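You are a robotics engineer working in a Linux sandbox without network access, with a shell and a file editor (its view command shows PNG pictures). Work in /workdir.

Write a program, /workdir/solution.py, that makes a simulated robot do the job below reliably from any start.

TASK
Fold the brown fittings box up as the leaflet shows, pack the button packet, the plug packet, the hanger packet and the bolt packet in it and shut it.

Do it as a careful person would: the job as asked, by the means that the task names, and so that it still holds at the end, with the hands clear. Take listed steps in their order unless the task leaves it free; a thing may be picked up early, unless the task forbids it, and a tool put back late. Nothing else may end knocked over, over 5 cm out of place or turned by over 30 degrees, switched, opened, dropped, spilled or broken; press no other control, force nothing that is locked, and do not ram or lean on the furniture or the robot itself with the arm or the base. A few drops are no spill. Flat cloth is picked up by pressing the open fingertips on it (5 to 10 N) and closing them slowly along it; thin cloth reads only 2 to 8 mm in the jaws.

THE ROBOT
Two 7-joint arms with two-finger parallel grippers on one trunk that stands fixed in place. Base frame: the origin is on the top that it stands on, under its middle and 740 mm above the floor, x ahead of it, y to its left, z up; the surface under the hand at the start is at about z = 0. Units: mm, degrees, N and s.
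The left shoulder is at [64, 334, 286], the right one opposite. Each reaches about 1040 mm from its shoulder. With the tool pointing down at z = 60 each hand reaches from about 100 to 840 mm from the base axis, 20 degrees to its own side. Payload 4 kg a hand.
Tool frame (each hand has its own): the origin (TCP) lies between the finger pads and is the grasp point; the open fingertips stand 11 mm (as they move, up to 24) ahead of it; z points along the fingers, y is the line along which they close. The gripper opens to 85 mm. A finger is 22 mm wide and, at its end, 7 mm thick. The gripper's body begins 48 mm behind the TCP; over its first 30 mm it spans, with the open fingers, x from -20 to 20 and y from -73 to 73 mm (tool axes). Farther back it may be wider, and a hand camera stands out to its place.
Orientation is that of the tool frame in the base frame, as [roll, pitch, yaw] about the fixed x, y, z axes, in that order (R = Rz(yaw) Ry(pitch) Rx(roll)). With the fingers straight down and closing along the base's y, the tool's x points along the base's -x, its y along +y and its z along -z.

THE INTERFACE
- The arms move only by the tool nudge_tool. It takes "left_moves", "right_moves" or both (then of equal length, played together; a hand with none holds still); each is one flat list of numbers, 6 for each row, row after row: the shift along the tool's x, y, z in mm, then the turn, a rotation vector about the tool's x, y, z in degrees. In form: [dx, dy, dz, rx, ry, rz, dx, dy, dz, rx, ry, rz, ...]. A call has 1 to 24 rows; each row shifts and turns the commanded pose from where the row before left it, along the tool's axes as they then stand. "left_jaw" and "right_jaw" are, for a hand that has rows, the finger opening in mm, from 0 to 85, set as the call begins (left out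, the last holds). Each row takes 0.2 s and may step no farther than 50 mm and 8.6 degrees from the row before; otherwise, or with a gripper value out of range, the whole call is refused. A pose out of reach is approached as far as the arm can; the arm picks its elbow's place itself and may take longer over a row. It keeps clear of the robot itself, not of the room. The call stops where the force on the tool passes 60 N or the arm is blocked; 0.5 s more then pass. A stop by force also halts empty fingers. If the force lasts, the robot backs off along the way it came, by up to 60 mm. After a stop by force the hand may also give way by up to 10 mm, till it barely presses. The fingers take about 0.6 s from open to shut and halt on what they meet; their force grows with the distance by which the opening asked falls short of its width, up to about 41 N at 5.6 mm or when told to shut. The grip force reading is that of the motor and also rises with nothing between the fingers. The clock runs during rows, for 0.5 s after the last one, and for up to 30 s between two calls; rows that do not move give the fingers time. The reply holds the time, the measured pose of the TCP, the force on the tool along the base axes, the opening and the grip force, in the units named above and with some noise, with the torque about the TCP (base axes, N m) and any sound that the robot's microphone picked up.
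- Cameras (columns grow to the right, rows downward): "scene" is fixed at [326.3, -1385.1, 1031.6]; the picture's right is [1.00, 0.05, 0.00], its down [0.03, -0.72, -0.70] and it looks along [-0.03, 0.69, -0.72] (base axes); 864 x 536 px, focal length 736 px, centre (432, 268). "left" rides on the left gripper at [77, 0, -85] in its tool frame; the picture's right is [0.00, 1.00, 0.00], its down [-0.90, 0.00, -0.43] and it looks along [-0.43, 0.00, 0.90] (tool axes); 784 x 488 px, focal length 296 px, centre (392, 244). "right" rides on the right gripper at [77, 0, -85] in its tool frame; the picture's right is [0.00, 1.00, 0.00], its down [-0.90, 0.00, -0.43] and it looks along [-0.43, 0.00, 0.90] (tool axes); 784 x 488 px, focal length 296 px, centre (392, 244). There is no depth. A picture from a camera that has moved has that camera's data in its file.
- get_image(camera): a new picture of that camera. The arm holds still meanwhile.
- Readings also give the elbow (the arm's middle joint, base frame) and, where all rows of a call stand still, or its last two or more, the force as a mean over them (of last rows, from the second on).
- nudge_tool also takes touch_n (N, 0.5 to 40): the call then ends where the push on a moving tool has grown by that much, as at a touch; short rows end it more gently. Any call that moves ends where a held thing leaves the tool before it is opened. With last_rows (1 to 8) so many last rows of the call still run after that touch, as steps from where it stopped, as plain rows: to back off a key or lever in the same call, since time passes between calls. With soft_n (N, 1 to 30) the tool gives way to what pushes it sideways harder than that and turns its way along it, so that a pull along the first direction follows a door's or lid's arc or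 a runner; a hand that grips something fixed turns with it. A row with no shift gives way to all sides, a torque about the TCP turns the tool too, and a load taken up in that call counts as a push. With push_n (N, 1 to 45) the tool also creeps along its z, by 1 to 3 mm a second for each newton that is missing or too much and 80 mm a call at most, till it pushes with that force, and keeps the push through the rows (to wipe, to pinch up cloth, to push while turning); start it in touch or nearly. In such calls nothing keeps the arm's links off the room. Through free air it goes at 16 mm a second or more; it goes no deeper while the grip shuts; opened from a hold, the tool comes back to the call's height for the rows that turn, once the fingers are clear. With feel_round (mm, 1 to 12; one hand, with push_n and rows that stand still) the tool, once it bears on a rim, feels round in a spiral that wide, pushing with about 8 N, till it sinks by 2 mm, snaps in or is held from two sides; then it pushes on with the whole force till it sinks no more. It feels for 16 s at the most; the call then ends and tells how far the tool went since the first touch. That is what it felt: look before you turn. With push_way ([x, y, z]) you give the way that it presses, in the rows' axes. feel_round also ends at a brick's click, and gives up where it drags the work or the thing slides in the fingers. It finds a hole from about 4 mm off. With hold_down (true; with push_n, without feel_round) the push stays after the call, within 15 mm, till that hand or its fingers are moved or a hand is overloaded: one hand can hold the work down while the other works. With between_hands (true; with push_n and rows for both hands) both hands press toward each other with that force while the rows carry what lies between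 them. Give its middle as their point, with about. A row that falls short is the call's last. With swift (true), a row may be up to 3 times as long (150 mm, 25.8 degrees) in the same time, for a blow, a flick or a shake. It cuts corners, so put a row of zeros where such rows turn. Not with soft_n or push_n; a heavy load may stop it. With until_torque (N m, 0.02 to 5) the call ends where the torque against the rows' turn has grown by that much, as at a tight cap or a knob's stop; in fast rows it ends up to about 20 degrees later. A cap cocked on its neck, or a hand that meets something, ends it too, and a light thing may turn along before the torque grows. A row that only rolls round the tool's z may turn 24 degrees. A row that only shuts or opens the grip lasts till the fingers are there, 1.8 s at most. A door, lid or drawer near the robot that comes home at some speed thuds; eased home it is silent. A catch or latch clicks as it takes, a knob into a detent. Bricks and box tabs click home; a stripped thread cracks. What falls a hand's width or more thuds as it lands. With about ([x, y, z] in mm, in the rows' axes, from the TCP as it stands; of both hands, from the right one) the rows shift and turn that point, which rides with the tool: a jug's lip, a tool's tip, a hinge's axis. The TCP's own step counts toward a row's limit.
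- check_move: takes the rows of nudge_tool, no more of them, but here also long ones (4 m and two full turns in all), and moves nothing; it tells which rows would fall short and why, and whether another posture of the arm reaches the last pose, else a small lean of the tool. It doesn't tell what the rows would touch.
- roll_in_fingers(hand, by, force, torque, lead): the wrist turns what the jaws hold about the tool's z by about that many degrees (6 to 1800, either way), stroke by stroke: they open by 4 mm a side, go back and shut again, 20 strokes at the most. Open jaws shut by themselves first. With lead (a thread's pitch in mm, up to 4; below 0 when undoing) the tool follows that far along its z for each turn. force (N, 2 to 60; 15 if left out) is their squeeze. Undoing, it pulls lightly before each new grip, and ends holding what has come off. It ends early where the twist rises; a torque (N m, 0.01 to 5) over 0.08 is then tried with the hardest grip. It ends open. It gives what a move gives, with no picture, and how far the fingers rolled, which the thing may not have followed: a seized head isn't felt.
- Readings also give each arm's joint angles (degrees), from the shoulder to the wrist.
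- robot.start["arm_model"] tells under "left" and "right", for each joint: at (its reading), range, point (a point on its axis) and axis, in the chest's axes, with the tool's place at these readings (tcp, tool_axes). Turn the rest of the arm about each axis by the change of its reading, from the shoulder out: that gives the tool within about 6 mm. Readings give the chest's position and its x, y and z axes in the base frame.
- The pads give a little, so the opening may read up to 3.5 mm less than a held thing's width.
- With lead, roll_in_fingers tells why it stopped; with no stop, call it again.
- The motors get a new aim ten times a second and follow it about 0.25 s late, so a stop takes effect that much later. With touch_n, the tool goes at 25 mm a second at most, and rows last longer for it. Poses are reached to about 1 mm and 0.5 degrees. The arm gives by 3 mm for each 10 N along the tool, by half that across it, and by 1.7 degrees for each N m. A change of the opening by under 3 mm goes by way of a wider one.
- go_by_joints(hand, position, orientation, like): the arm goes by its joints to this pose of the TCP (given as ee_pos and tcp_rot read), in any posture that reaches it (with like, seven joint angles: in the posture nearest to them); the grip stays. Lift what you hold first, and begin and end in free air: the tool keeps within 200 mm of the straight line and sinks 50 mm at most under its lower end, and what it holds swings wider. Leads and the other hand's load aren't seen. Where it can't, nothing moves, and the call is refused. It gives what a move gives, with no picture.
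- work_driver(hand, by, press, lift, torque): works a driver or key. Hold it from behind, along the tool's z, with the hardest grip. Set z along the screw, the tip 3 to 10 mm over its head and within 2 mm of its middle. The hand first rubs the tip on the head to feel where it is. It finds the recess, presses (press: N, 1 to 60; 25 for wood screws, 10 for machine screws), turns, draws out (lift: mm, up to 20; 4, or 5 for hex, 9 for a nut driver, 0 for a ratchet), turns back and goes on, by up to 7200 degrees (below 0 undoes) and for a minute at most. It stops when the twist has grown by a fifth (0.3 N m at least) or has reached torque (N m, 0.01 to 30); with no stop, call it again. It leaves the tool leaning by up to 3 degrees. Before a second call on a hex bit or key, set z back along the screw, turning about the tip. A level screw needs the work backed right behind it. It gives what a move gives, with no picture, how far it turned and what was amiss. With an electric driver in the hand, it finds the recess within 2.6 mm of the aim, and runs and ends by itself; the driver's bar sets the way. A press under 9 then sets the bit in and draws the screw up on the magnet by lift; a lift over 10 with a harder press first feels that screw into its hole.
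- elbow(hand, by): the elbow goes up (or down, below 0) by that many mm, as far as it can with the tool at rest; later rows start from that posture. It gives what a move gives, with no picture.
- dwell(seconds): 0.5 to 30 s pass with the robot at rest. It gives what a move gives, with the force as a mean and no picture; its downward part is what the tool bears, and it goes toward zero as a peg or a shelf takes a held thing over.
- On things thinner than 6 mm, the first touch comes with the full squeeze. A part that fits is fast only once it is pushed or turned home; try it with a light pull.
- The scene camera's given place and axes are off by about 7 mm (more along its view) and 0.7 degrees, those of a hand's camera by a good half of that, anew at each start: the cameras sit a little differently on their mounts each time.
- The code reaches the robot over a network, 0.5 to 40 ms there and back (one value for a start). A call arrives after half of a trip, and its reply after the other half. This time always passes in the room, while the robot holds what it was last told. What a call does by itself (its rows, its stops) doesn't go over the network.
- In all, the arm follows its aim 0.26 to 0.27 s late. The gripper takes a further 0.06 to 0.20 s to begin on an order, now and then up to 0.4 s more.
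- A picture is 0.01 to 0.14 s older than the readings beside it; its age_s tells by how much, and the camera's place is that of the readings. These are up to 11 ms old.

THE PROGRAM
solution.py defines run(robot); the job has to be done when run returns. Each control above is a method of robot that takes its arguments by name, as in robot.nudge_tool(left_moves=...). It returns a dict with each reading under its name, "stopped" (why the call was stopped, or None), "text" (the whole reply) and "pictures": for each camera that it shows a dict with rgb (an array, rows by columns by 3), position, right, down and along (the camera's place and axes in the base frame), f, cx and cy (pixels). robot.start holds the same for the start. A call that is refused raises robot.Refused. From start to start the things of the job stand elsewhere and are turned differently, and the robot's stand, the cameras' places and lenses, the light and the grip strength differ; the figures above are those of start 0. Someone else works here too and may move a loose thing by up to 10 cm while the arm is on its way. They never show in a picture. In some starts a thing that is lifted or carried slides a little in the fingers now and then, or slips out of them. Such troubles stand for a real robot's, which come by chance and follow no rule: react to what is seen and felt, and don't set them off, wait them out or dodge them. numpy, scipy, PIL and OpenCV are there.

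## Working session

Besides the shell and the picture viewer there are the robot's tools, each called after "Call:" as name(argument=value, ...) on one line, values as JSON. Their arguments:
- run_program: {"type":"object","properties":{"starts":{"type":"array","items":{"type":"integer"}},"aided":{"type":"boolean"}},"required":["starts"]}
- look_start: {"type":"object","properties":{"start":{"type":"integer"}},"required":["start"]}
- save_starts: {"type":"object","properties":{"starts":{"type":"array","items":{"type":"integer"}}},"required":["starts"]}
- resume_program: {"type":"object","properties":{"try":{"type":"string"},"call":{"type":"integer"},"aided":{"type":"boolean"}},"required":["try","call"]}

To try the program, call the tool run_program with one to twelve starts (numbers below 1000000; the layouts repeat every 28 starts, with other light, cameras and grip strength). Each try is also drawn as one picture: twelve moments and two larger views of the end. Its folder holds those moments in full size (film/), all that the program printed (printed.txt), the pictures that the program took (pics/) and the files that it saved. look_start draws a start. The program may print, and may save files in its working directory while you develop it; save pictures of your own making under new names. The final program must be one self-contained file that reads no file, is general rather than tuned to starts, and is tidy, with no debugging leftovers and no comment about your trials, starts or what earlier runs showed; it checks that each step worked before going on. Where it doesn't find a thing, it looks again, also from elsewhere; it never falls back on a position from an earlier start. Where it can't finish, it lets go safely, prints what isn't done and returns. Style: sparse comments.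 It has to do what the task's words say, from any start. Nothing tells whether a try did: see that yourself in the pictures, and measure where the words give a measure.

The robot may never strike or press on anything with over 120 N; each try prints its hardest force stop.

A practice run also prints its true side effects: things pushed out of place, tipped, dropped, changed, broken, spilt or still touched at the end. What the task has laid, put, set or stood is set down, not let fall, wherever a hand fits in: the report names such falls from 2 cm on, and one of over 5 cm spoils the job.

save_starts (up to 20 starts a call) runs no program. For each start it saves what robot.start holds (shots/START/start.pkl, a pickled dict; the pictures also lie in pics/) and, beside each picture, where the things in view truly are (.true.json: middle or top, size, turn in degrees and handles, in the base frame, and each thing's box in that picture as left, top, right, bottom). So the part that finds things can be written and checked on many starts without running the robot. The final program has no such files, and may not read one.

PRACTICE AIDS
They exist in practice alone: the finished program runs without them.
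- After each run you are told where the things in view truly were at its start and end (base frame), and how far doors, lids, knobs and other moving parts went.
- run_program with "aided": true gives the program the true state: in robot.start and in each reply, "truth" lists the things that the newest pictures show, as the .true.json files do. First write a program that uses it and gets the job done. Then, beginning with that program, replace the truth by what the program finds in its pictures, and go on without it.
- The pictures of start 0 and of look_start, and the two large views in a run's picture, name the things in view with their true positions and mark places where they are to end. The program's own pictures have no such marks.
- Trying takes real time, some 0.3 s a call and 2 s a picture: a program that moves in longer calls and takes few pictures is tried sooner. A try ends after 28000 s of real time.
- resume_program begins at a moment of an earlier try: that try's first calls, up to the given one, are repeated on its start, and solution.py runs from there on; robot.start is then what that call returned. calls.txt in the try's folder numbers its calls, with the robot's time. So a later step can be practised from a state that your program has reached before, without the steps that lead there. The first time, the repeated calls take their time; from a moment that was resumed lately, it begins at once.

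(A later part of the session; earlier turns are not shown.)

```bash
cd /workdir && cat src/d_arms.py src/f_plan.py
```

```text
# ---------------------------------------------------------------- moving

class Room:
    """The fixed things: the table (its y toward the wall), the wall, the leaflet and the robot's trunk."""
    CORNER, VOXEL = vec(-1000, -1400, 0), 15

    def __init__(self, table, leaflet):
        self.table, self.leaflet = table, leaflet
        layer = np.moveaxis(np.mgrid[:150, :188, :1], 0, -1) * self.VOXEL + self.CORNER
        solid = TRUNK + [(shoulder * (1, 1, 0), shoulder + Z * UPPER_ARM, 67) for shoulder in SHOULDER.values()]
        self.field = np.dstack([np.minimum(self.furniture_gap(layer + Z * z), self.trunk_gap(layer + Z * z, solid))
                                for z in range(0, 900, self.VOXEL)])

    @staticmethod
    def local(place, points):
        x, y = points[..., 0] - place[0], points[..., 1] - place[1]
        return x * cos(place[2]) + y * sin(place[2]), y * cos(place[2]) - x * sin(place[2])

    @staticmethod
    def trunk_gap(points, parts=TRUNK):
        return np.min([segment_distance(points, a, b) - radius for a, b, radius in parts], 0) - 4

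    def on_table(self, points):
        x, y = self.local(self.table, points)
        return np.minimum(TABLE_SIZE[0] / 2 - np.abs(x), TABLE_SIZE[1] / 2 - np.abs(y))

    def furniture_gap(self, points):
        x, y = self.local(self.leaflet, points)
        z = points[..., 2]
        side = np.abs(x) - 210
        profile = np.maximum(np.maximum(y - 96, z - 265), z * sin(30) - (y + 96) * cos(30))
        leaflet = np.where((side > 0) & (profile > 0), np.hypot(side, profile), np.maximum(side, profile))
        return np.minimum(leaflet - 12, TABLE_SIZE[1] / 2 - 10 - self.local(self.table, points)[1])

    def gap(self, posture):
        voxels = np.moveaxis((posture.centres - self.CORNER) / self.VOXEL, -1, 0)
        hand = ndimage.map_coordinates(self.field, voxels, order=1, mode="nearest") - posture.radii
        centres, radii = posture.limb_spheres()
        return np.minimum(hand.min(-1), (self.furniture_gap(centres) - radii).min(-1))

    def margin(self, hand, frames, poses, jaw):
        """For each frame, the least room to spare at any of the poses given in it; below 0 there is none."""
        margin = np.full(len(frames), 99.0)
        for tip in apply(np.array(poses), hand_spheres(jaw)[:2, :3]).reshape(-1, 3):
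            if tip[2] < 20:
                margin = np.minimum(margin, self.on_table(apply(frames, tip)[:, 0]) - 12)
        for measure, T in product((Posture.range_margin, self.gap), poses):
            alive = margin > 0
            if alive.any():
                margin[alive] = np.minimum(margin[alive], measure(Posture(hand, frames[alive] @ T, jaw)))
        return margin


class Rig:
    """The link to the robot."""

    def __init__(self, robot):
        self.robot, self.reply, self.clicks, self.mounts = robot, robot.start, 0, Mounts()

    def call(self, control, **arguments):
        try:
            self.reply = getattr(self.robot, control)(**arguments)
        except self.robot.Refused as refusal:
            raise Refused(f"the robot refused a move: {refusal}") from refusal
        self.clicks += str(self.reply.get("heard")).count("click")

    def look(self, *cameras):
        return [View(camera, self.robot.get_image(camera=camera)["pictures"][camera], self.mounts)
                for camera in cameras]

    def play(self, paths, **options):
        """Takes each arm along its path, a pose to a row. Tells whether a touch ended it."""
        first, restarts = 0, 0
        while first < max(map(len, paths.values())):
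            arguments = {}
            for arm, path in paths.items():
                arguments.update(arm.order(path[first:first + 24]))
            self.call("nudge_tool", **arguments, **options)
            stopped = self.reply["stopped"] or next((key for key in self.reply if "out of reach" in key), None)
            if not stopped:
                first += 24
                continue
            for arm in paths:
                arm.aim = arm.measured()
            if "as much as was asked" in stopped:
                return True
            restarts += 1
            if "left the tool" not in stopped or restarts > 5 or any(arm.width() < 1 for arm in paths):
                raise Failed(stopped)
            first += int(stopped.split("row ")[1].split()[0]) - 1 if "in row" in stopped else 24
        return False


class Arm:
    """One arm. Poses and forces are in self.frame, except for aim and measured."""

    def __init__(self, rig, hand):
        self.rig, self.hand, self.frame = rig, hand, np.eye(4)
        self.aim, self.jaw, self.ordered_jaw, self.idle = self.measured(), 85, 85, np.zeros(3)

    def reading(self, name):
        return np.array(self.rig.reply[f"{self.hand}_{name}"], float)

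    def measured(self):
        axes = Rotation.from_euler("xyz", self.reading("tcp_rot"), degrees=True).as_matrix()
        return pose(self.reading("ee_pos"), axes)

    def here(self):
        return inv(self.frame) @ self.measured()

    def posture(self):
        return Posture(self.hand, self.measured(), np.clip(self.width(), 0, 85))

    def width(self):
        return float(self.reading("gripper_width"))

    def force(self):
        return (self.reading("contact_force") - self.idle) @ self.frame[:3, :3]

    def order(self, path):
        rows = []
        for T in path:
            shift, rotation = np.round(difference(self.aim, T), 1)
            self.aim = stepped(self.aim, shift, rotation)
            rows += shift.tolist() + rotation.tolist()
        arguments = {f"{self.hand}_moves": rows}
        if self.jaw != self.ordered_jaw:
            arguments[f"{self.hand}_jaw"] = self.ordered_jaw = float(self.jaw)
        return arguments

    def move(self, *poses, step=30, swing=7, rest=0, jaw=None, **options):
        self.jaw = self.jaw if jaw is None else jaw
        path = [self.aim]
        for T in poses:
            start = path[-1]
            shift, rotation = difference(start, self.frame @ T)
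            count = max(1, int(np.ceil(max(norm(shift) / step, norm(rotation) / swing))))
            path += [stepped(start, shift * k / count, rotation * k / count) for k in range(1, count + 1)]
        return self.rig.play({self: path[1:] + path[-1:] * rest}, **options)

    def grip(self, jaw):
        if jaw != self.jaw:
            self.move(rest=1, jaw=jaw)

    def settle(self, jaw):
        """Sets the opening and zeroes the force, in free air."""
        self.move(rest=3, jaw=jaw)
        self.idle = self.reading("contact_force")

    def dwell(self, seconds):
        self.rig.call("dwell", seconds=seconds)

    def lower(self, T):
        if self.move(T, touch_n=6):
            raise Failed(f"something was in the {self.hand} hand's way")

    def land(self, T):
        """Goes down till it touches near T. Gives the height above T."""
        self.lower(raised(T, 7))
        if not self.move(raised(T, -8), step=3, touch_n=3):
            raise Failed(f"the {self.hand} hand met nothing to bear on")
        return self.here()[2, 3] - T[2, 3]

    def raise_elbow(self):
        sunk = self.posture().elbow[2] - self.reading("elbow")[2]
        if sunk > 5:
            self.rig.call("elbow", hand=self.hand, by=float(sunk + 20))
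            note("  elbow", sunk, self.reading("joint angles"))

    def jump(self, T):
        """Goes by the joints to a pose in the base frame."""
        angles = Rotation.from_matrix(T[:3, :3]).as_euler("xyz", degrees=True)
        self.rig.call("go_by_joints", hand=self.hand, position=T[:3, 3].tolist(), orientation=angles.tolist(),
                      like=Posture(self.hand, T).joints.tolist())
        self.aim = T
        if self.rig.reply["stopped"]:
            self.aim = self.measured()
            raise Failed(self.rig.reply["stopped"])

    def routes(self, T, gap):
        """Lists of poses by which the joints can take the tool to T, given a posture's clearance."""
        start, goal = self.reading("joint angles"), Posture(self.hand, T).joints
        jaw = np.clip(self.width(), 0, 85)
        needed = [min(gap(Posture(self.hand, end[None], jaw))[0] - 3, 20) for end in (self.measured(), T)]
        share = np.linspace(0, 1, 25)

        def clear(a, b, first, last):
            joints = a[..., None, :] + (b - a)[..., None, :] * share[:, None]
            poses = forward(self.hand, joints.reshape(-1, 7))
            spots = poses[:, :3, 3].reshape(-1, len(share), 3)
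            near, far = spots[:, :1], spots[:, -1:]
            least = np.minimum(first + norm(spots - near, axis=2) / 20, last + norm(spots - far, axis=2) / 20)
            good = gap(Posture(self.hand, poses, jaw)).reshape(least.shape) > np.minimum(least, 20)
            good &= segment_distance(spots, near, far + 0.01) < 185
            return (good & (spots[..., 2] > np.minimum(near, far)[..., 2] - 40)).all(1)

        if clear(start, goal, *needed)[0]:
            yield [T]
        random = np.random.default_rng(0)
        for spread in (15, 30, 50):
            joints = start + (goal - start) * random.random((200, 1))
            joints += random.normal(0, spread, (200, 7)) * (0.7, 0.7, 0, 1, 1, 1, 1.5)
            joints[:, 2] = 0
            vias = forward(self.hand, joints)
            vias = vias[Posture(self.hand, vias).range_margin() > 5]
            joints = Posture(self.hand, vias).joints
            order = np.argsort(norm(joints - start, axis=1) + norm(joints - goal, axis=1))
            vias, joints = vias[order], joints[order]
            reached, leading = clear(start, joints, needed[0], 20), clear(joints, goal, 20, needed[1])
            for via in vias[reached & leading][:1]:
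                yield [via, T]
            pairs = np.array(list(product(np.flatnonzero(reached)[:15], np.flatnonzero(leading)[:15])))
            if len(pairs):
                for pair in pairs[clear(joints[pairs[:, 0]], joints[pairs[:, 1]], 20, 20)][:1]:
                    yield [*vias[pair], T]


# ---------------------------------------------------------------- planning where to do each step

LEAST = 5
Move = namedtuple("Move", "cost hand grasp target")
DRAGS = presses([(0, 0), (0, -120), (0, 210)], rolls=(0, 180))
CARRY_GRIPS = ((0, 0), (15, 28), (-15, -28))


def next_steps(done):
    return next(filter(None, ([name for name in phase if name not in done] for phase in PHASES)), [])


def crowding(margin):
    """The cost of working with little room to spare, where moving the box costs 1."""
    return 0.6 * (np.maximum(AMPLE - margin, 0) / AMPLE) ** 2


def best_options(room, name, boxes, least, packer):
    """For each pose of the box, the best margin for a step and the hand, way and hold that give it."""
    step = step_for(name)
    limit = room.trunk_gap(apply(boxes, step.swept)).min(1)
    best, choice = np.full(len(boxes), least - 1.0), np.full(len(boxes), -1)
    choices, known = [], {}

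    def margin(hand, way, index):
        values = known.setdefault((hand, way), np.full(len(boxes), np.nan, np.float32))
        new = index[np.isnan(values[index])]
        values[new] = room.margin(hand, boxes[new], way.poses, way.jaw)
        return values[index]

    def limbs(hand, T, hold, index):
        return Posture(hand, boxes[index] @ T).limb_gap(Posture(OTHER[hand], boxes[index] @ hold.poses[1]))

    for (score, way, hold), hand in product(step.options, [packer] if name == "pack" else HANDS):
        index = np.flatnonzero(np.minimum(limit, score) > best + 1)
        value = np.minimum(limit[index], score)
        tests = [partial(margin, hand, way)]
        if hold:
            tests.append(partial(margin, OTHER[hand], hold))
            tests += [partial(limbs, hand, T, hold) for T in (way.poses[1], *way.poses[-2:])]
        for test in tests:
            if len(index):
                value = np.minimum(value, test(index))
                index, value = (part[value > best[index] + 1] for part in (index, value))
        best[index], choice[index] = value, len(choices)
        choices.append((hand, way, hold))
    return best, [choices[k] if k >= 0 else None for k in choice]


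class Planner:
    """Finds the fewest moves of the box that give every step room, on a grid of places."""
    CELL = vec(20, 20, 10)

    def __init__(self, room, place, packer):
        self.room, self.packer = room, packer
        self.corner = place - self.CELL * np.round((place - (-300, -900, 0)) / self.CELL)
        places = np.moveaxis(np.mgrid[:56, :91, :36], 0, -1) * self.CELL + self.corner
        middle, balance = np.moveaxis(apply(planar(places), vec((0, 0, 0), (0, 90, 0))), -2, 0)
        self.used = (room.on_table(middle) > 70) & (room.on_table(balance) > 60) & (room.furniture_gap(middle) > 85)
        self.places = places[self.used]
        self.boxes = planar(self.places)

    def spread(self, values, outside):
        grid = np.full(self.used.shape, outside, values.dtype)
        grid[self.used] = values
        return grid

    def cells_from(self, place):
        off = self.places - place
        return norm(np.column_stack([off[:, :2], wrap(off[:, 2])]) / self.CELL, axis=1)

    @cache
    def box_margin(self, shape):
        return np.min([self.room.furniture_gap(apply(self.boxes, point)) for point in shape.shadow]
                      + [self.room.trunk_gap(apply(self.boxes, point + Z * RIM)) for point in shape.standing], 0)[:, 0]

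    def free(self, shapes):
        return np.min([self.box_margin(shape) for shape in shapes], 0)

    @cache
    def step_cost(self, name):
        shapes, cost = phase_shapes(name), np.full(len(self.boxes), np.inf)
        index = np.flatnonzero(self.free(shapes) > LEAST)
        margin = best_options(self.room, name, self.boxes[index], LEAST, self.packer)[0]
        overhang = np.maximum(-self.room.on_table(apply(self.boxes[index], shapes[0].shadow)), 0).max(1)
        cost[index] = np.where(margin > LEAST, crowding(margin) + 0.001 * overhang, np.inf)
        return cost

    @staticmethod
    @cache
    def wall_grasps(name):
        return list(product(HANDS, pinches([name], CARRY_GRIPS)))

    def grasps(self, done):
        """The hands and pinches that can move the box. Before a wall stands it is dragged, which is (None, None)."""
        walls = [side for side in SIDES if side in done] + ["front"] * ("inner" in done)
        return sum(map(self.wall_grasps, walls), []) or [(None, None)]

    @cache
    def grasp_margin(self, hand, grasp):
        if grasp:
            return self.room.margin(hand, self.boxes, grasp.poses, grasp.jaw)
        best = np.where(self.free(self.shapes(frozenset())) > LEAST, 0.0, AMPLE)
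        for press, hand in product(DRAGS, HANDS):
            index = np.flatnonzero(best < AMPLE)
            best[index] = np.maximum(best[index], self.room.margin(hand, self.boxes[index], press.poses, 0))
        return best

    @cache
    def regions(self, shapes, hand, grasp):
        """Labels that are the same for places which one grasp can move the box between; 0 where it can't."""
        grid = self.spread(np.minimum(self.grasp_margin(hand, grasp), self.free(shapes)) > LEAST, False)
        links = ndimage.generate_binary_structure(3, 1)
        links[1, 1, ::2] = grasp is not None
        labels, count = ndimage.label(np.dstack([grid, grid[..., 0]]), links)
        seam = np.zeros((count + 1,) * 2, bool)
        seam[labels[..., 0], labels[..., -1]] = True
        return connected_components(seam, directed=False)[1][labels[..., :-1][self.used]]

    @staticmethod
    def shapes(done):
        return tuple(phase_shapes(next_steps(done)[0])[:2 if done else 1])

    @cache
    def cost_to_finish(self, done):
        if not next_steps(done):
            return np.zeros(len(self.places))
        cost = np.min([self.step_cost(name) + self.cost_to_finish(done | {name}) for name in next_steps(done)], 0)
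        for hand, grasp in self.grasps(done) * 3:
            labels = self.regions(self.shapes(done), hand, grasp)
            least = np.full(labels.max() + 1, np.inf)
            np.minimum.at(least, labels, cost)
            cost = np.minimum(cost, np.where(labels > 0, 1 + least[labels], np.inf))
        return cost

    def entry(self, done, place, hand, grasp):
        """The label of the grasp's region at or beside a place."""
        labels, distance = self.regions(self.shapes(done), hand, grasp), self.cells_from(place)
        nearest = np.where(labels > 0, distance, np.inf).argmin()
        return labels[nearest] if distance[nearest] < (1.8 if grasp else 4) else 0

    def best_move(self, done, place):
        best, distance = Move(np.inf, None, None, None), self.cells_from(place)
        for hand, grasp in self.grasps(done):
            margin = self.room.margin(hand, planar([place]), grasp.poses, grasp.jaw)[0] if grasp else AMPLE
            label = self.entry(done, place, hand, grasp) if margin > 0 else 0
            if label:
                cost = np.where(self.regions(self.shapes(done), hand, grasp) == label, self.cost_to_finish(done), np.inf)
                cost += 1 + 0.002 * distance + 0.2 * (crowding(margin) + crowding(self.grasp_margin(hand, grasp)))
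                cost += 0.001 * grasp.lean if grasp else 0
                if cost.min() < best.cost:
                    best = Move(cost.min(), hand, grasp, self.places[cost.argmin()])
        return best

    def plan(self, done, place, move_first):
        """The steps and moves that finish the job, each with what is done before it and where the box then is."""
        actions = []
        while next_steps(done):
            cell = self.cells_from(place).argmin()
            costs = {name: self.step_cost(name)[cell] + self.cost_to_finish(done | {name})[cell]
                     for name in next_steps(done)}
            name, move = min(costs, key=costs.get), self.best_move(done, place)
            stay = np.inf if move_first and not actions else costs[name]
            if min(stay, move.cost) == np.inf or len(actions) > 50:
                raise Failed("there is no room for the remaining steps")
            actions.append((done, place, name if stay <= move.cost else move))
            done, place = (done | {name}, place) if stay <= move.cost else (done, move.target)
        return actions

    def path(self, done, place, move):
        """Places from here to the move's target, close together."""
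        margin = np.minimum(self.grasp_margin(move.hand, move.grasp), self.free(self.shapes(done)))
        margin = self.spread(np.float32(np.clip(margin, -20, AMPLE)), -20)
        toll = np.where(margin > LEAST, 1 + 10 * crowding(margin), 300).astype(np.float32)
        steps = [sign * step for step in np.eye(3, dtype=int)[:3 if move.grasp else 2] for sign in (1, -1)]
        cell, goal = (np.round((end - self.corner) / self.CELL).astype(int) for end in (place, move.target))
        goal[2] = goal[2] if move.grasp else cell[2]
        far = np.full(margin.shape, np.inf, np.float32)
        far[tuple(goal % far.shape)] = 0
        for _ in range(140):
            far = np.minimum(far, toll + np.min([np.roll(far, step, (0, 1, 2)) for step in steps], 0))
        trail = [(place - self.corner) / self.CELL, cell]
        while far[tuple(trail[-1] % far.shape)] > 0:
            trail.append(min((trail[-1] + step for step in steps), key=lambda to: far[tuple(to % far.shape)]))

        def margins(cells):
            return ndimage.map_coordinates(margin, np.transpose(cells), order=1, mode="grid-wrap")

        kept, along = [0], margins(trail)
        while kept[-1] < len(trail) - 1:
            i = kept[-1]
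            kept.append(next((j for j in range(len(trail) - 1, i + 1, -1) if (
                margins(np.linspace(trail[i], trail[j], j - i + 1)) > np.minimum(along[i:j + 1], 16) - 2).all()), i + 1))
        legs = [np.linspace(trail[i], trail[j], 2 + int(norm((trail[j] - trail[i]) * (1.3, 1.3, 3))))[1:]
                for i, j in zip(kept, kept[1:])]
        return self.corner + self.CELL * np.vstack(trail[:1] + legs)
```

```bash
cd /workdir && cat src/e_ways.py
```

```text
# ---------------------------------------------------------------- ways of doing each step
# A way has a jaw opening, the box frame poses that it needs room for (the first one in free air)
# and a perform method. A way of holding the box also has a release method.

HOVER = 105
AMPLE = 22
SLOTS = {"button": (-39, 35), "plug": (40, 35), "hanger": (-39, -25), "bolt": (41, -25)}


class Pad:
    """Tool poses by where the outer finger's inner tip corner is: how far out from a line, how high."""

    def __init__(self, origin, out, flip):
        self.origin, self.out, self.flip = origin, out, flip

    def at(self, far, high, jaw=40, lean=8):
        z, y = -self.out * sin(lean) - Z * cos(lean), Z * sin(lean) - self.out * cos(lean)
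        return tool(self.origin + self.out * far + Z * high + y * jaw / 2 - z * tip_length(jaw), z, y * self.flip)

    def shut(self, far, high, lean=20):
        """The same by the inner edge of the shut fingertips."""
        return self.at(far + 6.5 * cos(lean), high - 6.5 * sin(lean), 0, lean)


def crease_point(name, along):
    panel = PANELS[name]
    return vec(*panel.hinge, 0) + np.abs(np.cross(Z, panel.out)) * along


def touching(point, normal, attitude):
    """Shut fingers in that attitude with their tips against a face at point."""
    return pose(point + normal * (np.abs(normal @ attitude[:3, :2]) @ (11, 6.5))) @ attitude


def pry(arm, out, push, arc, away):
    """Presses a finger on a flat panel's edge, at arc[0], and lifts the panel along the arc by friction."""
    for _ in range(3):
        floor, depth = arm.land(pose(out * 9) @ arc[0]) - 0.5, 8
        for _ in range(4):
            shift = pose(Z * floor - out * depth)
            arm.move(shift @ arc[0], step=8)
            missing = push - arm.force() @ out
            note("  pry", floor, depth, arm=arm)
            if abs(missing) < 2.5:
                break
            depth += np.clip(missing / 2, -3, 3)
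        arm.move(*(shift @ T for T in arc[1:]))
        note("  lifted", arm=arm)
        lifted = arm.force() @ out > 2.5
        arm.move(*away, step=14)
        if lifted:
            return
    raise Failed("the card's edge slipped off the finger")


class Press:
    """Holds the card down with shut fingers."""
    jaw = 0

    def __init__(self, spot, toward, lean, roll, force=40):
        self.attitude, self.lean, self.force = pointing((0, 0, 0), toward, lean, roll), lean, force
        down = pose(spot + Z * (np.abs(self.attitude[2, :2]) @ (11, 6.5))) @ self.attitude
        self.poses = [raised(down, HOVER - spot[2]), down]
        # The arm is twice as soft along the tool as across it, so this way gives a push straight down.
        self.give = unit(-self.attitude[2, :3] * (1, 1, 2)).tolist()

    def perform(self, arm):
        arm.land(self.poses[1])
        arm.move(rest=5, push_n=self.force, push_way=self.give, hold_down=True)
        arm.aim = arm.measured()
        note("  hold", arm=arm)

    def release(self, arm):
        arm.move(raised(arm.here(), 30), rest=1)
        arm.aim = arm.measured()
        arm.move(raised(arm.here(), max(self.poses[0][2, 3] - arm.here()[2, 3], 0)))

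    def drag(self, arm, shift):
        arm.land(self.poses[1])
        arm.move(rest=4, push_n=8, push_way=self.give)
        arm.aim = arm.measured()
        arm.move(pose(shift) @ arm.here(), step=6, push_n=8, push_way=(-self.attitude[2, :3]).tolist())
        note("  drag", arm=arm)
        arm.aim = arm.measured()
        self.release(arm)


class Pinch:
    """Holds a standing wall between the fingers."""

    def __init__(self, name, along, skew, flip):
        self.jaw, self.thickness, inset = (28, 9.6, 3.5) if name == "front" else (56, CARD, 0)
        out = PANELS[name].out
        spot = crease_point(name, along) - out * inset + Z * (26 if name in WINGS else 31)
        upright = Pad(spot, out, flip).at(0, 0, 0, 0)
        down = turn(np.cross(Z, np.abs(np.cross(Z, out))), skew, spot) @ upright
        self.wide = pose(out * (6 if name in SIDES else 0)) @ down
        self.name, self.lean, self.poses = name, abs(skew), [raised(self.wide, HOVER - 31), down]

    def perform(self, arm):
        arm.lower(self.wide)
        arm.move(self.poses[1], step=2, jaw=22)
        arm.grip(0)
        note("  pinch", arm=arm)
        self.check(arm)

    def check(self, arm):
        if not -2.2 < arm.width() - self.thickness < 3:
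            raise Failed("the wall isn't between the fingers")

    def release(self, arm):
        arm.grip(min(self.jaw, 40))
        arm.move(raised(inv(arm.frame) @ arm.aim, HOVER - 31))


class Fold:
    """Lifts a flat panel and bends it past upright, so that it springs back to about upright."""
    jaw = 40

    def __init__(self, name, along, flip, length, angle):
        self.pad, self.length, self.angle = Pad(crease_point(name, along), PANELS[name].out, flip), length, angle
        self.poses = [self.pad.at(length + 9, HOVER), self.pad.at(length + 9, 0), self.against(100),
                      self.against(angle)]

    def against(self, angle):
        radius = 0.71 * self.length
        return self.pad.at(radius * cos(angle) + 1.5 * sin(angle), 1.5 + radius * sin(angle) - 1.5 * cos(angle))

    def perform(self, arm):
        at, L = self.pad.at, self.length
        arc = [at(8 + (L - 8) * cos(a), (L - 4) * sin(a)) for a in (0, 3, *range(8, 51, 7))]
        pry(arm, self.pad.out, 13, arc, [at(L - 6, 0.6 * L), at(L + 7, 0.35 * L)])
        arm.move(at(L + 6, 4), *(at((L - 3) * cos(a), L * sin(a) - 13) for a in (20, 30, 40, 50)),
                 *map(self.against, np.linspace(70, self.angle, 6)), step=12)
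        arm.dwell(6)
        note("  bent", arm=arm)
        bent = arm.force() @ (self.pad.out * sin(self.angle) - Z * cos(self.angle)) > 1.2
        arm.move(*map(self.against, np.linspace(self.angle, 60, 5)), at(25, 75), self.poses[0])
        if not bent:
            raise Failed("the panel wasn't felt to bend")


class Ear:
    """Sweeps an ear in round its crease, then sets its side upright again."""
    jaw = 0

    def __init__(self, name, toward, lean, roll):
        _, self.sx, self.sy = name
        self.attitude = pointing((0, 0, 0), atan(self.sy * sin(toward), self.sx * cos(toward)), lean, roll)
        self.poses = [raised(self.against(-26), HOVER - 12), *map(self.against, (-26, 40, 90, 142)),
                      self.beside(122, 35)]

    def against(self, angle):
        radius, z = np.interp(angle, (0, 90), (47, 38)), np.interp(angle, (20, 60, 110), (12, 20, 36))
        along = vec(-self.sx * sin(angle), self.sy * cos(angle), 0)
        normal = vec(self.sx * cos(angle), self.sy * sin(angle), 0)
        crease = vec(self.sx * (SIDE_X + 0.2 * z), self.sy * 78.2, z)
        return touching(crease + along * radius + normal * 2, normal, self.attitude)

    def beside(self, x, z):
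        return touching(vec(self.sx * x, self.sy * 50, z), self.sx * X, self.attitude)

    def perform(self, arm):
        arm.lower(self.against(-26))
        arm.move(*map(self.against, np.linspace(-12, 142, 12)))
        arm.dwell(6)
        note("  ear", arm=arm)
        arm.move(*(raised(self.against(a), z) for a, z in ((118, 4), (94, 14), (70, 26), (70, 55))),
                 self.beside(122, 75), self.beside(122, 35))
        arm.move(self.beside(87, 35), touch_n=7)
        arm.dwell(2)
        note("  side", arm=arm)
        arm.move(self.beside(112, 38), self.beside(112, 80), self.poses[0])


class LiftFront:
    """Lifts the front wall by the side edge of the inner wall."""
    jaw = 0

    def __init__(self, sx, roll):
        self.sx, self.roll = sx, roll
        self.poses = [self.at(103, -170, HOVER), self.at(103, -170, 0), self.at(84, -132, 72)]

    def at(self, x, y, z):
        return pointing((self.sx * x, y, z), 90 - 90 * self.sx, 1, self.roll)

    def perform(self, arm):
        arc = [self.at(92.5, -END_Y - 88 * cos(a), 87 * sin(a)) for a in (0, 4, 8, 13, 18, 24, 30, 37, 44, 50, 56)]
        pry(arm, self.sx * X, 12, arc, [self.at(106, -131, 72), self.at(106, -170, 60)])
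        arm.move(self.poses[0])


class RollFront:
    """Raises the front wall, rolls the inner wall over the ears and presses its tabs home."""
    jaw = 44

    def __init__(self, flip):
        self.pad = pad = Pad(np.zeros(3), -Y, flip)
        self.poses = [pad.shut(212, HOVER), pad.shut(212, 10), pad.shut(45, 55), pad.at(160, 42, 55, 38),
                      pad.at(84, 42, 55, 38), pad.at(84, 7, 30, -3), pad.at(77, HOVER, 0, 0)]

    def perform(self, arm):
        at, shut, clicks = self.pad.at, self.pad.shut, arm.rig.clicks
        arm.grip(0)
        arm.lower(shut(212, 10))
        arm.move(shut(175, 12), shut(150, 40), shut(125, 68), shut(100, 80), step=14)
        note("  up", arm=arm)
        over = [(a, np.interp(a, (45, 80), (0, 13))) for a in (0, 20, 40, 60, 75, 90, 105)]
        arm.move(*(shut(END_Y - 27 * sin(a) + 1.5 * cos(a) - ahead * cos(20),
                        54.5 + 27 * cos(a) + 1.5 * sin(a) + ahead * sin(20)) for a, ahead in over), step=3)
        arm.dwell(4)
        note("  over", arm=arm)
        arm.move(shut(60, 80), shut(90, 90), shut(130, 90), shut(190, 90), step=15)
        note("  free", arm=arm)
        arm.grip(55)
        arm.move(at(200, 60, 55, 30), at(185, 42, 55, 34), at(160, 42, 55, 38))
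        arm.move(at(83.7, 42, 55, 38), step=12)
        note("  in", arm=arm)
        for jaw, z, lean in ((48, 42, 30), (44, 42, 20), (44, 42, 10), (40, 40, 3), (37, 24, 0), (33, 8, 0),
                             (25, 7, -2), (17, 7, -3), (12, 7, -3), (0, 7, -3)):
            arm.move(at(83.7, z, max(jaw, 10), lean), jaw=jaw, step=4, swing=3, rest=2)
            note("  roll", jaw, z, arm=arm)
            if norm(arm.force()) > 28:
                raise Failed("the inner wall jammed")
        arm.grip(25)
        arm.move(at(91.2, 75, 25, 0))
        arm.grip(0)
        for x in (0, -25, 25):
            arm.move(pose(X * x) @ at(76.5, 62, 0, 0))
            arm.move(pose(X * x) @ at(76.5, 46, 0, 0), step=2, touch_n=24)
            note("  click", arm.rig.clicks, arm=arm)
            arm.move(pose(X * x) @ at(76.5, 62, 0, 0))
            if arm.rig.clicks >= clicks + 2:
                break
        arm.move(self.poses[-1])
        if arm.rig.clicks < 2:
            raise Failed("the tabs didn't click home")


class Reach:
    """Stands for the room that a hand needs to put packets in."""
    jaw, lean = 48, 0

    def __init__(self, roll):
        self.poses = [pointing((x, y, z), roll=roll) for (x, y), z in zip(SLOTS.values(), (HOVER, 9, 9, 9))]
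        self.poses.append(raised(self.poses[0], 9 - HOVER))


class LiftBack(Pinch):
    """Breaks the back wall's crease, lifting the lid by a wing."""

    def __init__(self, name, skew, flip):
        super().__init__(name, 225, skew, flip)
        self.jaw = 40
        self.poses += [self.lifted(30), self.lifted(56), self.lifted(56) @ pose(-Z * 50)]

    def lifted(self, angle):
        T = self.poses[1]
        spot = apply(turn(X, angle, vec(0, END_Y, 1.5)), T[:3, 3])[0]
        return pose(spot, turn(X, 0.55 * angle)[:3, :3] @ T[:3, :3])

    def perform(self, arm):
        super().perform(arm)
        arm.move(*map(self.lifted, np.linspace(5, 56, 11)), rest=10)
        note("  back", arm=arm)
        self.check(arm)
        arm.grip(30)
        arm.move(self.poses[-1])


class Steady(Press):
    """Bears on the front wall, and from there tucks the flap in."""

    def __init__(self, toward, lean, roll):
        super().__init__(vec(0, -81, RIM - 2), toward, lean, roll, 15)
        self.poses += [self.edge(-125, 76), self.edge(-70, 84), self.edge(-70, 66)]

    def edge(self, y, z):
        return touching(vec(0, y, z - 3), -Y, self.attitude)


class Shut:
    """Raises the back wall and brings the lid down while the other hand tucks the flap in."""
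    jaw = 0

    def __init__(self, lean, skew, flip):
        self.pad, self.lean, self.skew = Pad(np.zeros(3), Y, flip), lean, skew
        self.poses = [self.at(335, 140, 30), self.at(335, 12, 30), self.behind(45), self.behind(88), self.over(45),
                      self.upon(20), self.at(-20, 54, lean)]

    def at(self, y, z, lean):
        return raised(turn(Y, self.skew, Z * z) @ self.pad.shut(y, z, lean), 11 * abs(sin(self.skew)))

    def behind(self, angle):
        return self.at(END_Y + 1.5 + 185 * cos(angle), 1.5 + 185 * sin(angle), 30)

    def over(self, angle):
        return self.at(END_Y + 1.5 - 120 * sin(angle), RIM + 120 * cos(angle), max(30 - angle / 2, self.lean))

    def upon(self, slope, y=10):
        heel = 13 * max(sin(self.lean - slope), 0)
        return self.at(y, 54 + (1.5 + heel + (END_Y - y) * sin(slope)) / cos(slope), self.lean)

    def perform(self, arm, other, hold):
        arm.lower(self.poses[1])
        arm.lower(self.at(277, 12, 30))
        for poses in (map(self.behind, (20, 30, 40, 50)), map(self.behind, (60, 70, 80, 88)),
                      map(self.over, (8, 15, 23, 30, 38, 45))):
            arm.move(*poses, step=20)
            note("  raise", arm=arm)
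            if norm(arm.force()) > 15:
                raise Failed("the lid jammed")
        other.move(raised(other.here(), 15), rest=1)
        other.aim = other.measured()
        other.move(hold.edge(-125, 76))
        arm.move(*map(self.upon, (40, 32, 25)), step=6)
        note("  25", arm=arm)
        other.move(hold.edge(-115, 86))
        other.move(hold.edge(-71, 84), step=5)
        note("  tuck", arm=other)
        stages = ((23, -70, 81), (21, -69.5, 78), (19, -69.5, 75.5), (17, -69.5, 73), (15, -70, 70.5),
                  (13, -70.5, 68), (11.5, -71, 67), (10, -71.5, 66))
        arm.rig.play({arm: [arm.frame @ self.upon(slope) for slope, _, _ in stages],
                      other: [other.frame @ hold.edge(y, z) for _, y, z in stages]})
        note("  10", arm=arm)
        other.move(hold.edge(-125, 90), hold.edge(-125, HOVER))
        if arm.move(*map(self.upon, (7, 4, 2)), step=3, touch_n=12):
            raise Failed("the lid didn't go in")
        arm.move(self.upon(0), step=3)
        note("  0", arm=arm)
        front = raised(self.upon(0, -20), -1.5)
        arm.move(raised(self.upon(0), 9), raised(front, 10), front, step=10)
        arm.dwell(6)
        note("  front", arm=arm)
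        arm.move(raised(front, 15), self.over(45))


Step = namedtuple("Step", "options swept trodden")


def presses(spots, rolls=(0, 90, 180, 270)):
    attitudes = [(0, 0, roll) for roll in range(0, 360, 45)] + list(product(range(0, 360, 45), (16, 27, 38), rolls))
    return [Press(vec(*spot, CARD), *attitude) for spot in spots for attitude in attitudes]


def pinches(names, grips):
    return [Pinch(name, along, skew, flip) for name in names for along, skew in grips for flip in (1, -1)]


def phase_shapes(name):
    """The card before and after the phase that this step belongs to."""
    index = next(k for k, phase in enumerate(PHASES) if name in phase)
    return [shape_after(frozenset(sum(PHASES[:k], []))) for k in (index, index + 1)]


def hands_apart(way, hold):
    (a, ra), (b, rb) = ((apply(np.array(w.poses), hand_spheres(w.jaw)[:, :3]), hand_spheres(w.jaw)[:, 3])
                        for w in (way, hold))
    return (norm(a[:, None, :, None] - b[None, :, None], axis=-1) - ra[:, None] - rb).min()


@cache
def step_for(name):
    """The pairs of a working and a holding way that can do a step, each with a score, and the room it sweeps."""
    flips, rolls, lifted = (1, -1), (0, 180), ["base"]
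    steadies = [Steady(*attitude) for attitude in product((-90, -125, -55), (17, 28), (0, 90, 270))]
    if name in SIDES:
        ways = [Fold(name, along, flip, 53.3, 137) for along in (0, 25, -25) for flip in flips]
        holds = presses([(-20 * name[1], y) for y in (-20, 20, -48, 48)])
        lifted = [ear for ear in EARS if ear[1] == name[1]]
    elif name in EARS:
        ways = [Ear(name, *attitude, roll) for attitude in ((20, 18), (0, 13), (-25, 13)) for roll in rolls]
        holds = presses([(-20 * name[1], -15 * name[2]), (15 * name[1], -15 * name[2])])
    elif name == "front":
        ways, holds = [LiftFront(sx, roll) for sx in flips for roll in rolls], presses([(0, -45)])
        lifted = ["front", "inner"]
    elif name == "inner":
        ways, holds = [RollFront(flip) for flip in flips], pinches(SIDES, ((38, 0), (25, 14), (15, 28)))
    elif name == "pack":
        return Step([(AMPLE, Reach(roll), None) for roll in rolls], *np.zeros((2, 1, 3)))
    elif name == "back":
        ways = [LiftBack(wing, skew, flip) for skew in (14, 0, 28) for wing in WINGS for flip in flips]
        holds, lifted = steadies, ["back", "lid"]
    elif name == "lid":
        ways, holds = [Shut(lean, skew, flip) for skew in (0, 18, -18) for lean in (8, 30) for flip in flips], steadies
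    elif name == "flap":
        ways, holds = [Fold(name, 0, flip, 45.5, 119) for flip in flips], presses([(0, 180), (0, 155)])
        lifted = [name]
    else:
        ways = [Fold(name, along, flip, 45.3, 157) for along in (245, 225) for flip in flips]
        holds, lifted = presses([(-15 * name[1], 190), (-25 * name[1], 165)]), [name]
    holds = [hold for hold in holds if all(
        shape.gap(apply(hold.poses[1], hand_spheres(0)[4:, :3]), hand_spheres(0)[4:, 3]) > 3
        for shape in phase_shapes(name))]
    options = [(min(3 * (hands_apart(way, hold) - 2), AMPLE - max(hold.lean - 20, 0) / 5), way, hold)
               for way in ways for hold in holds]
    tips = np.vstack([apply(T, hand_spheres(way.jaw)[:4, :3]) for way in ways for T in way.poses])
    return Step(sorted((option for option in options if option[0] > 6), key=lambda option: -option[0]),
                hull(np.vstack([PANELS[panel].corners for panel in lifted])), tips[tips[:, 2] < 50])
```

```bash
cd /workdir && cat src/c_vision.py; cat last; cat dev/ed.py
```

```text
# ---------------------------------------------------------------- seeing

CAMERAS = HANDS + ("scene",)
# How dark the leaflet's print is, in cells of 21 mm.
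LEAFLET_PRINT = """
34445333454354311111 11113211123111221111 12211245112431133441 39973265532464275321 12464111211112111111
21111311112111221221 14211342011135100540 25532354311354014840 11332113322574025620 21111111111132111100
13741115963000476300 39996179999200699400 25752169995000699400 11211111431111355301
"""


def sample(image, pixels):
    flat = np.float32(pixels).reshape(-1, 2) - 0.5
    rows = np.resize(flat, (-(-len(flat) // 2048), 2048, 2))
    values = cv2.remap(image, rows, None, cv2.INTER_LINEAR, borderMode=cv2.BORDER_CONSTANT)
    return values.reshape((-1,) + image.shape[2:])[:len(flat)].reshape(pixels.shape[:-1] + image.shape[2:])


class Mounts:
    """Each camera's offset from its given place, learnt from looking at the card, and its white."""

    def __init__(self):
        self.offsets = np.zeros((3, 6))
        spread = np.repeat([4, 0.4, 4, 0.4, 10, 0.7], 3)
        self.certainty = np.diag(spread ** -2.0)
        self.white = {camera: np.ones(3) for camera in CAMERAS}


class View:
    def __init__(self, camera, picture, mounts):
        self.camera, self.mounts, self.rgb = camera, mounts, np.float32(picture["rgb"])
        axes = np.column_stack([picture[key] for key in ("right", "down", "along")])
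        self.given = pose(picture["position"], Rotation.from_matrix(axes).as_matrix())
        self.focal, self.centre = picture["f"], vec(picture["cx"], picture["cy"])
        bright = cv2.blur(self.rgb.max(2), (5, 5))
        black = cv2.morphologyEx(np.uint8(bright < 0.27 * np.percentile(bright, 90)), cv2.MORPH_OPEN, np.ones((9, 9)))
        self.lit = np.float32(cv2.erode(1 - black, np.ones((9, 9)), borderValue=0))

    def frame(self, change=0):
        offset = self.mounts.offsets[CAMERAS.index(self.camera)] + change
        return stepped(self.given, offset[:3], offset[3:])

    def project(self, points, change=0):
        frame = self.frame(change)
        local = (points - frame[:3, 3]) @ frame[:3, :3]
        return np.clip(self.centre + self.focal * local[..., :2] / np.maximum(local[..., 2:], 1), -2e4, 2e4)

    def scale(self, points):
        """Pixels per mm."""
        return self.focal / np.maximum((points - self.given[:3, 3]) @ self.given[:3, 2], 20)

    def on_plane(self, pixel, z):
        frame = self.frame()
        ray = frame[:3, :3] @ vec(*(pixel - self.centre), self.focal)
        return frame[:3, 3] + ray * (z - frame[2, 3]) / min(ray[2], -1)

    def hsv(self):
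        return cv2.cvtColor(cv2.GaussianBlur(np.float32(self.rgb / self.mounts.white[self.camera]), (0, 0), 0.7),
                            cv2.COLOR_RGB2HSV)


def brownness(rgb):
    return np.log((rgb[..., 0] + 6) / (rgb[..., 2] + 6))


def paleness(rgb):
    return 0.5 * np.log(rgb[..., 2] + 6) - brownness(rgb)


def match_outline(views, feature, points, normals, yaws, allowed=None):
    """The place where an outline on the table best agrees with the edges that all views show there."""
    cell = 7
    ground = np.stack(np.meshgrid(np.arange(-700, 1200, cell), np.arange(-1200, 1200, cell), 0.0, indexing="ij"), -1)
    ground = ground[:, :, 0]
    slope, weight = np.zeros((2,) + ground.shape[:2], np.float32), 0.7
    for view in views:
        pixels = view.project(ground)
        seen = cv2.erode(np.uint8(sample(view.lit, pixels) > 0.99), np.ones((3, 3)))
        gradient = np.array(np.gradient(sample(cv2.GaussianBlur(feature(view.rgb), (0, 0), 1.2), pixels)))
        slope += seen * gradient / np.maximum(norm(gradient, axis=0), 0.15)
        weight = weight + seen
    slope = [cv2.GaussianBlur(np.float32(part / weight), (0, 0), 0.9) for part in slope]
    mask = 1 if allowed is None else allowed(ground)
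    half, best = int(norm(points, axis=1).max() / cell) + 2, (0, None)
    for yaw in yaws:
        index = tuple(np.round(apply(turn(Z, yaw), points)[:, :2] / cell).astype(int).T + half)
        score = 0
        for part, inward in zip(slope, -apply(turn(Z, yaw), normals).T):
            kernel = np.zeros((2 * half + 1,) * 2, np.float32)
            np.add.at(kernel, index, inward / len(points))
            score = score + cv2.filter2D(part, -1, kernel, borderType=cv2.BORDER_CONSTANT) * mask
        peak = np.unravel_index(score.argmax(), score.shape)
        if score[peak] > best[0]:
            best = score[peak], vec(*ground[peak][:2], yaw)
    return best


def find_table(views):
    half = vec(*TABLE_SIZE) / 2
    points, normals = outline(rectangle(-half[0], half[0], -half[1], half[1]), 10)
    return match_outline(views, paleness, points, normals, np.arange(0, 180, 1.0),
                         lambda ground: norm(ground, axis=-1) < half[0])


def find_card(views, shape, room):
    return match_outline(views, brownness, *shape.flat_outline(), np.arange(-180, 180, 2.0),
                         lambda ground: room.on_table(ground) > 0)


def find_leaflet(views, table):
    """Place of the leaflet, which stands along a long edge of the table and faces the other one."""
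    dark = np.array([[int(digit) for digit in row] for row in LEAFLET_PRINT.split()], float)
    dark = (dark - dark.mean()).ravel()
    across, up = (part.ravel() for part in np.meshgrid(np.linspace(-199.5, 199.5, 20), np.linspace(287, 14, 14)))
    board = np.column_stack([across, up * sin(30) - 96, up * cos(30)])

    def best_of(places, smooth):
        total = np.zeros(len(places))
        points = apply(planar(places), board)
        for view in views:
            eye = apply(inv(planar(places)), view.given[:3, 3])[:, 0] - board.mean(0)
            facing = np.flatnonzero(unit(eye) @ vec(0, -cos(30), sin(30)) > 0.25)
            if len(facing) == 0:
                continue
            blur = np.clip(smooth * np.median(view.focal / norm(eye[facing], axis=1)), 1, 14)
            shade = -np.log(view.rgb[..., 2] + 15)
            shade = cv2.GaussianBlur(shade, (0, 0), blur) - cv2.blur(shade, (int(blur * 60 / smooth),) * 2)
            pixels = view.project(points[facing])
            values = sample(np.clip(shade, -0.5, 0.5) * view.lit, pixels)
            total[facing] += np.maximum(values @ dark / norm(dark) / (norm(values, axis=1) + 0.3), 0) ** 2
        return total.max(), places[total.argmax()]

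    found = []
    for flip in (0, 180):
        T = planar(table + (0, 0, flip))
        coarse = [best_of(np.array([place_of(T @ planar(place)) for place in
                                    product(range(x, x + 240, 16), range(-20, 300, 16), range(-24, 25, 6))]), 11)
                  for x in range(-480, 480, 240)]
        place = max(coarse, key=lambda match: match[0])[1]
        around = np.array(list(product(range(-16, 17, 4), range(-16, 17, 4), range(-6, 7))))
        found.append(best_of(place + around, 7) + (place_of(T),))
    return max(found, key=lambda match: match[0])


def covered(view, shape, box):
    cover = np.zeros(view.rgb.shape[:2], np.uint8)
    for face in shape.faces:
        cv2.fillPoly(cover, [np.int32((view.project(apply(box, face)) - 0.5) * 8)], 1, shift=3)
    return cover


def shows_card(views, points, shape, box):
    """Whether card is seen at these points of the box frame, where the shape has none."""
    brown = []
    for view in views:
        pixels = view.project(apply(box, points))
        cover = cv2.dilate(covered(view, shape, box), np.ones((5, 5)))
        pixels = pixels[(sample(cover, pixels) == 0) & (sample(view.lit, pixels) > 0.99)]
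        if len(pixels) > 0.15 * len(points):
            brown.append(np.mean(brownness(sample(view.rgb, pixels) / view.mounts.white[view.camera]) > 0.3))
    return min(brown, default=0) > 0.7


def silhouette(view, shape, box):
    """Card edge points that the view shows against the background, with outward picture directions."""
    cover = covered(view, shape, box)
    both = apply(box, shape.edges)
    pixels = view.project(both)
    out, along = (view.project(both[:, 0] + shape.directions[:, k] @ box[:3, :3].T) - pixels[:, 0] for k in (0, 1))
    normals = unit(along[:, ::-1] * (1, -1))
    normals *= np.sign(dot(normals, out))[:, None]
    outer = (np.arange(len(both)), dot(pixels, normals[:, None]).argmax(1))
    points, pixels = both[outer], pixels[outer]
    reach = np.maximum(9 * view.scale(points), 5)[:, None] * vec(0, 0.5, 1) + 2
    beyond = pixels[:, None] + normals[:, None] * reach[..., None]
    keep = (sample(cover, beyond).max(1) == 0) & (sample(view.lit, pixels) > 0.99)
    return points[keep], normals[keep]


def measure_edges(view, points, normals, search):
    """Pixels where brown card ends, up to search mm from the given points, and which of them were found."""
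    pixels, reach = view.project(points), np.clip(search * view.scale(points), 2.5, 40)
    steps = np.arange(-int(reach.max()) - 7, int(reach.max()) + 8)
    lines = pixels[:, None] + normals[:, None] * steps[:, None]
    sideways = normals[:, None, ::-1] * (1, -1)
    rgb = sum(sample(view.rgb, lines + sideways * k) for k in (-2, -1, 0, 1, 2)) / 5
    brown = brownness(rgb)
    fall = -ndimage.gaussian_filter1d(brown, 1.3, order=1)
    usable = (ndimage.minimum_filter1d(sample(view.lit, lines), 7) > 0.99) & (np.abs(steps) <= reach[:, None])
    usable &= fall >= ndimage.maximum_filter1d(fall, 3)
    usable &= np.roll(rgb[..., 2], -4, 1) > 0.9 * np.roll(rgb[..., 2], 4, 1)
    usable &= np.roll(brown, 3, 1) - np.roll(brown, -4, 1) > 0.22
    score = usable * fall * (1 - 0.4 * np.abs(steps) / reach[:, None])
    rows, peak = np.arange(len(points)), np.clip(score.argmax(1), 1, len(steps) - 2)
    before, at, after = (fall[rows, peak + k] for k in (-1, 0, 1))
    offset = steps[peak] + np.clip(0.5 * (after - before) / np.maximum(2 * at - before - after, 1e-6), -1, 1)
    return pixels + normals * (offset[:, None] + 0.2), score.max(1) > 0.03


Fit = namedtuple("Fit", "place doubt share offsets certainty")


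def fit_card(views, shape, place, searches):
    """Fits the box's place and the cameras' mounts to the card's edges. Doubt is in mm."""
    mounts, place = views[0].mounts, vec(*place)
    known = mounts.offsets.copy()
    prior = np.diag([1e-3] * 3 + [0] * 18)
    prior[3:, 3:] = mounts.certainty
    for search in searches:
        rows, errors, widths, expected = [np.zeros((0, 21))], [np.zeros(0)], [np.zeros(0)], 0
        for view in views:
            points, normals = silhouette(view, shape, planar(place))
            if len(points) == 0:
                continue
            pixels, found = measure_edges(view, points, normals, search)
            expected += len(points)
            points, normals, here = points[found], normals[found], view.project(points[found])
            row, first = np.zeros((len(points), 21)), 3 + 6 * CAMERAS.index(view.camera)
            for k, step in enumerate(np.eye(3) * 0.1):
                moved = apply(planar(place + step) @ inv(planar(place)), points)
                row[:, k] = dot(view.project(moved) - here, normals) / 0.1
            for k, step in enumerate(np.eye(6) * 0.1):
                row[:, first + k] = dot(view.project(points, step) - here, normals) / 0.1
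            noise = np.hypot(1.0, 1.5 * view.scale(points))
            rows.append(row / noise[:, None])
            errors.append(dot(pixels[found] - here, normals) / noise)
            widths.append(np.maximum(search * view.scale(points), 2.5) / noise)
        rows, errors, widths = (np.concatenate(part) for part in (rows, errors, widths))
        pull, change = prior @ np.r_[0, 0, 0, (known - mounts.offsets).ravel()], np.zeros(21)
        for narrow in (1, 0.6, 0.4, 0.3, 0.2, 0.2):
            weights = (1 + ((errors - rows @ change) / np.maximum(narrow * widths, 1)) ** 2) ** -2
            normal = rows.T @ (rows * weights[:, None]) + prior
            change = np.linalg.solve(normal, rows.T @ (errors * weights) + pull)
        place += change[:3]
        mounts.offsets = mounts.offsets + change[3:].reshape(3, 6)
    spread = inv(normal)
    doubt = np.sqrt(spread[0, 0] + spread[1, 1] + 10 * spread[2, 2])
    offsets, mounts.offsets = mounts.offsets, known
    return Fit(place, doubt, weights.sum() / max(expected, 1), offsets, inv(spread[3:, 3:]))


Sighting = namedtuple("Sighting", "error place size")


def block(size, floor):
    return np.array(list(product((-0.5, 0.5), (-0.5, 0.5), (0, 1)))) * size + Z * floor


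def find_packet(view, name, room, floor=0):
    """Best fit of the packet, lying or on an edge, to a patch of its colour. The error is in mm."""
    (length, width, height), (low, high) = PACKETS[name]
    hue, saturation, value = np.moveaxis(view.hsv(), 2, 0)
    strong = 0.55 if low < 60 else 0.3
    tinted = (hue > low) & (hue < high) & (saturation * value > 14)
    weak = cv2.morphologyEx(np.uint8(tinted & (saturation > 0.65 * strong)), cv2.MORPH_CLOSE, np.ones((5, 5)))
    labels = ndimage.label(weak, np.ones((3, 3)))[0]
    counts = np.bincount(labels[tinted & (saturation > strong)], minlength=1)
    patches = [np.argwhere(labels == k)[:, ::-1] + 0.5 for k in np.argsort(-counts)[:6] if k and counts[k] > 12]
    spots = [view.on_plane(patch.mean(0), floor + height * 0.8) for patch in patches]
    ways = np.column_stack([cos(np.arange(0, 360, 15)), sin(np.arange(0, 360, 15))])
    best = Sighting(np.inf, None, None)
    for spot in spots:
        if room.on_table(spot) < -15:
            continue
        patch = np.vstack([other for other, near in zip(patches, spots) if norm(near - spot) < 45])
        extent, scale = (patch @ ways.T).max(0) + 0.4, view.scale(spot)
        slide = ways @ (view.project(spot + vec(X, Y)) - view.project(spot)).T
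        for size, handicap in (((length, width, height), 0), ((length, height, width), 1.0)):
            places = np.column_stack([np.tile(spot[:2], (120, 1)), np.arange(0, 180, 1.5)])
            for _ in range(3):
                misfit = extent - (view.project(apply(planar(places), block(size, floor))) @ ways.T).max(1)
                places[:, :2] += misfit @ np.linalg.pinv(slide).T
            errors = (np.sqrt((misfit ** 2).mean(1)) + 0.5) / scale + handicap
            if errors.min() < best.error:
                best = Sighting(errors.min(), places[errors.argmin()], size)
    return best


def table_white(views, room):
    """The table's colour in these views of one camera, scaled to a mean of one."""
    spots = apply(planar(room.table), at_height(list(product(range(-620, 621, 20), range(-330, 331, 20))), 0))
    rgb = np.vstack([sample(view.rgb * view.lit[..., None], view.project(spots)) for view in views])
    rgb = rgb[rgb.min(1) > 40]
    if len(rgb) < 30:
        return np.ones(3)
    rgb = rgb[rgb[:, 2] >= np.percentile(rgb[:, 2], 45)]
    return np.median(rgb / rgb.mean(1, keepdims=True), 0)


#!/bin/bash
cd /workdir/runs; d=$(ls -dt * | head -1); echo $d; cut -c1-${1:-200} $d/log.txt | grep -v '^STOP stopped in row.*as was asked'
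def ed(name,*pairs):
    import glob
    p=glob.glob(f'/workdir/src/{name}_*.py')[0]; s=open(p).read()
    for a,b in zip(pairs[::2],pairs[1::2]):
        if isinstance(a,tuple):
            i=s.index(a[0]); j=s.index(a[1],i+1) if a[1] else len(s); s=s[:i]+b+s[j:]
        else:
            assert s.count(a)==1,(s.count(a),a); s=s.replace(a,b)
    open(p,'w').write(s)
```

```bash
cd /workdir && ./build fails=3
```

```text
1941 lines
```

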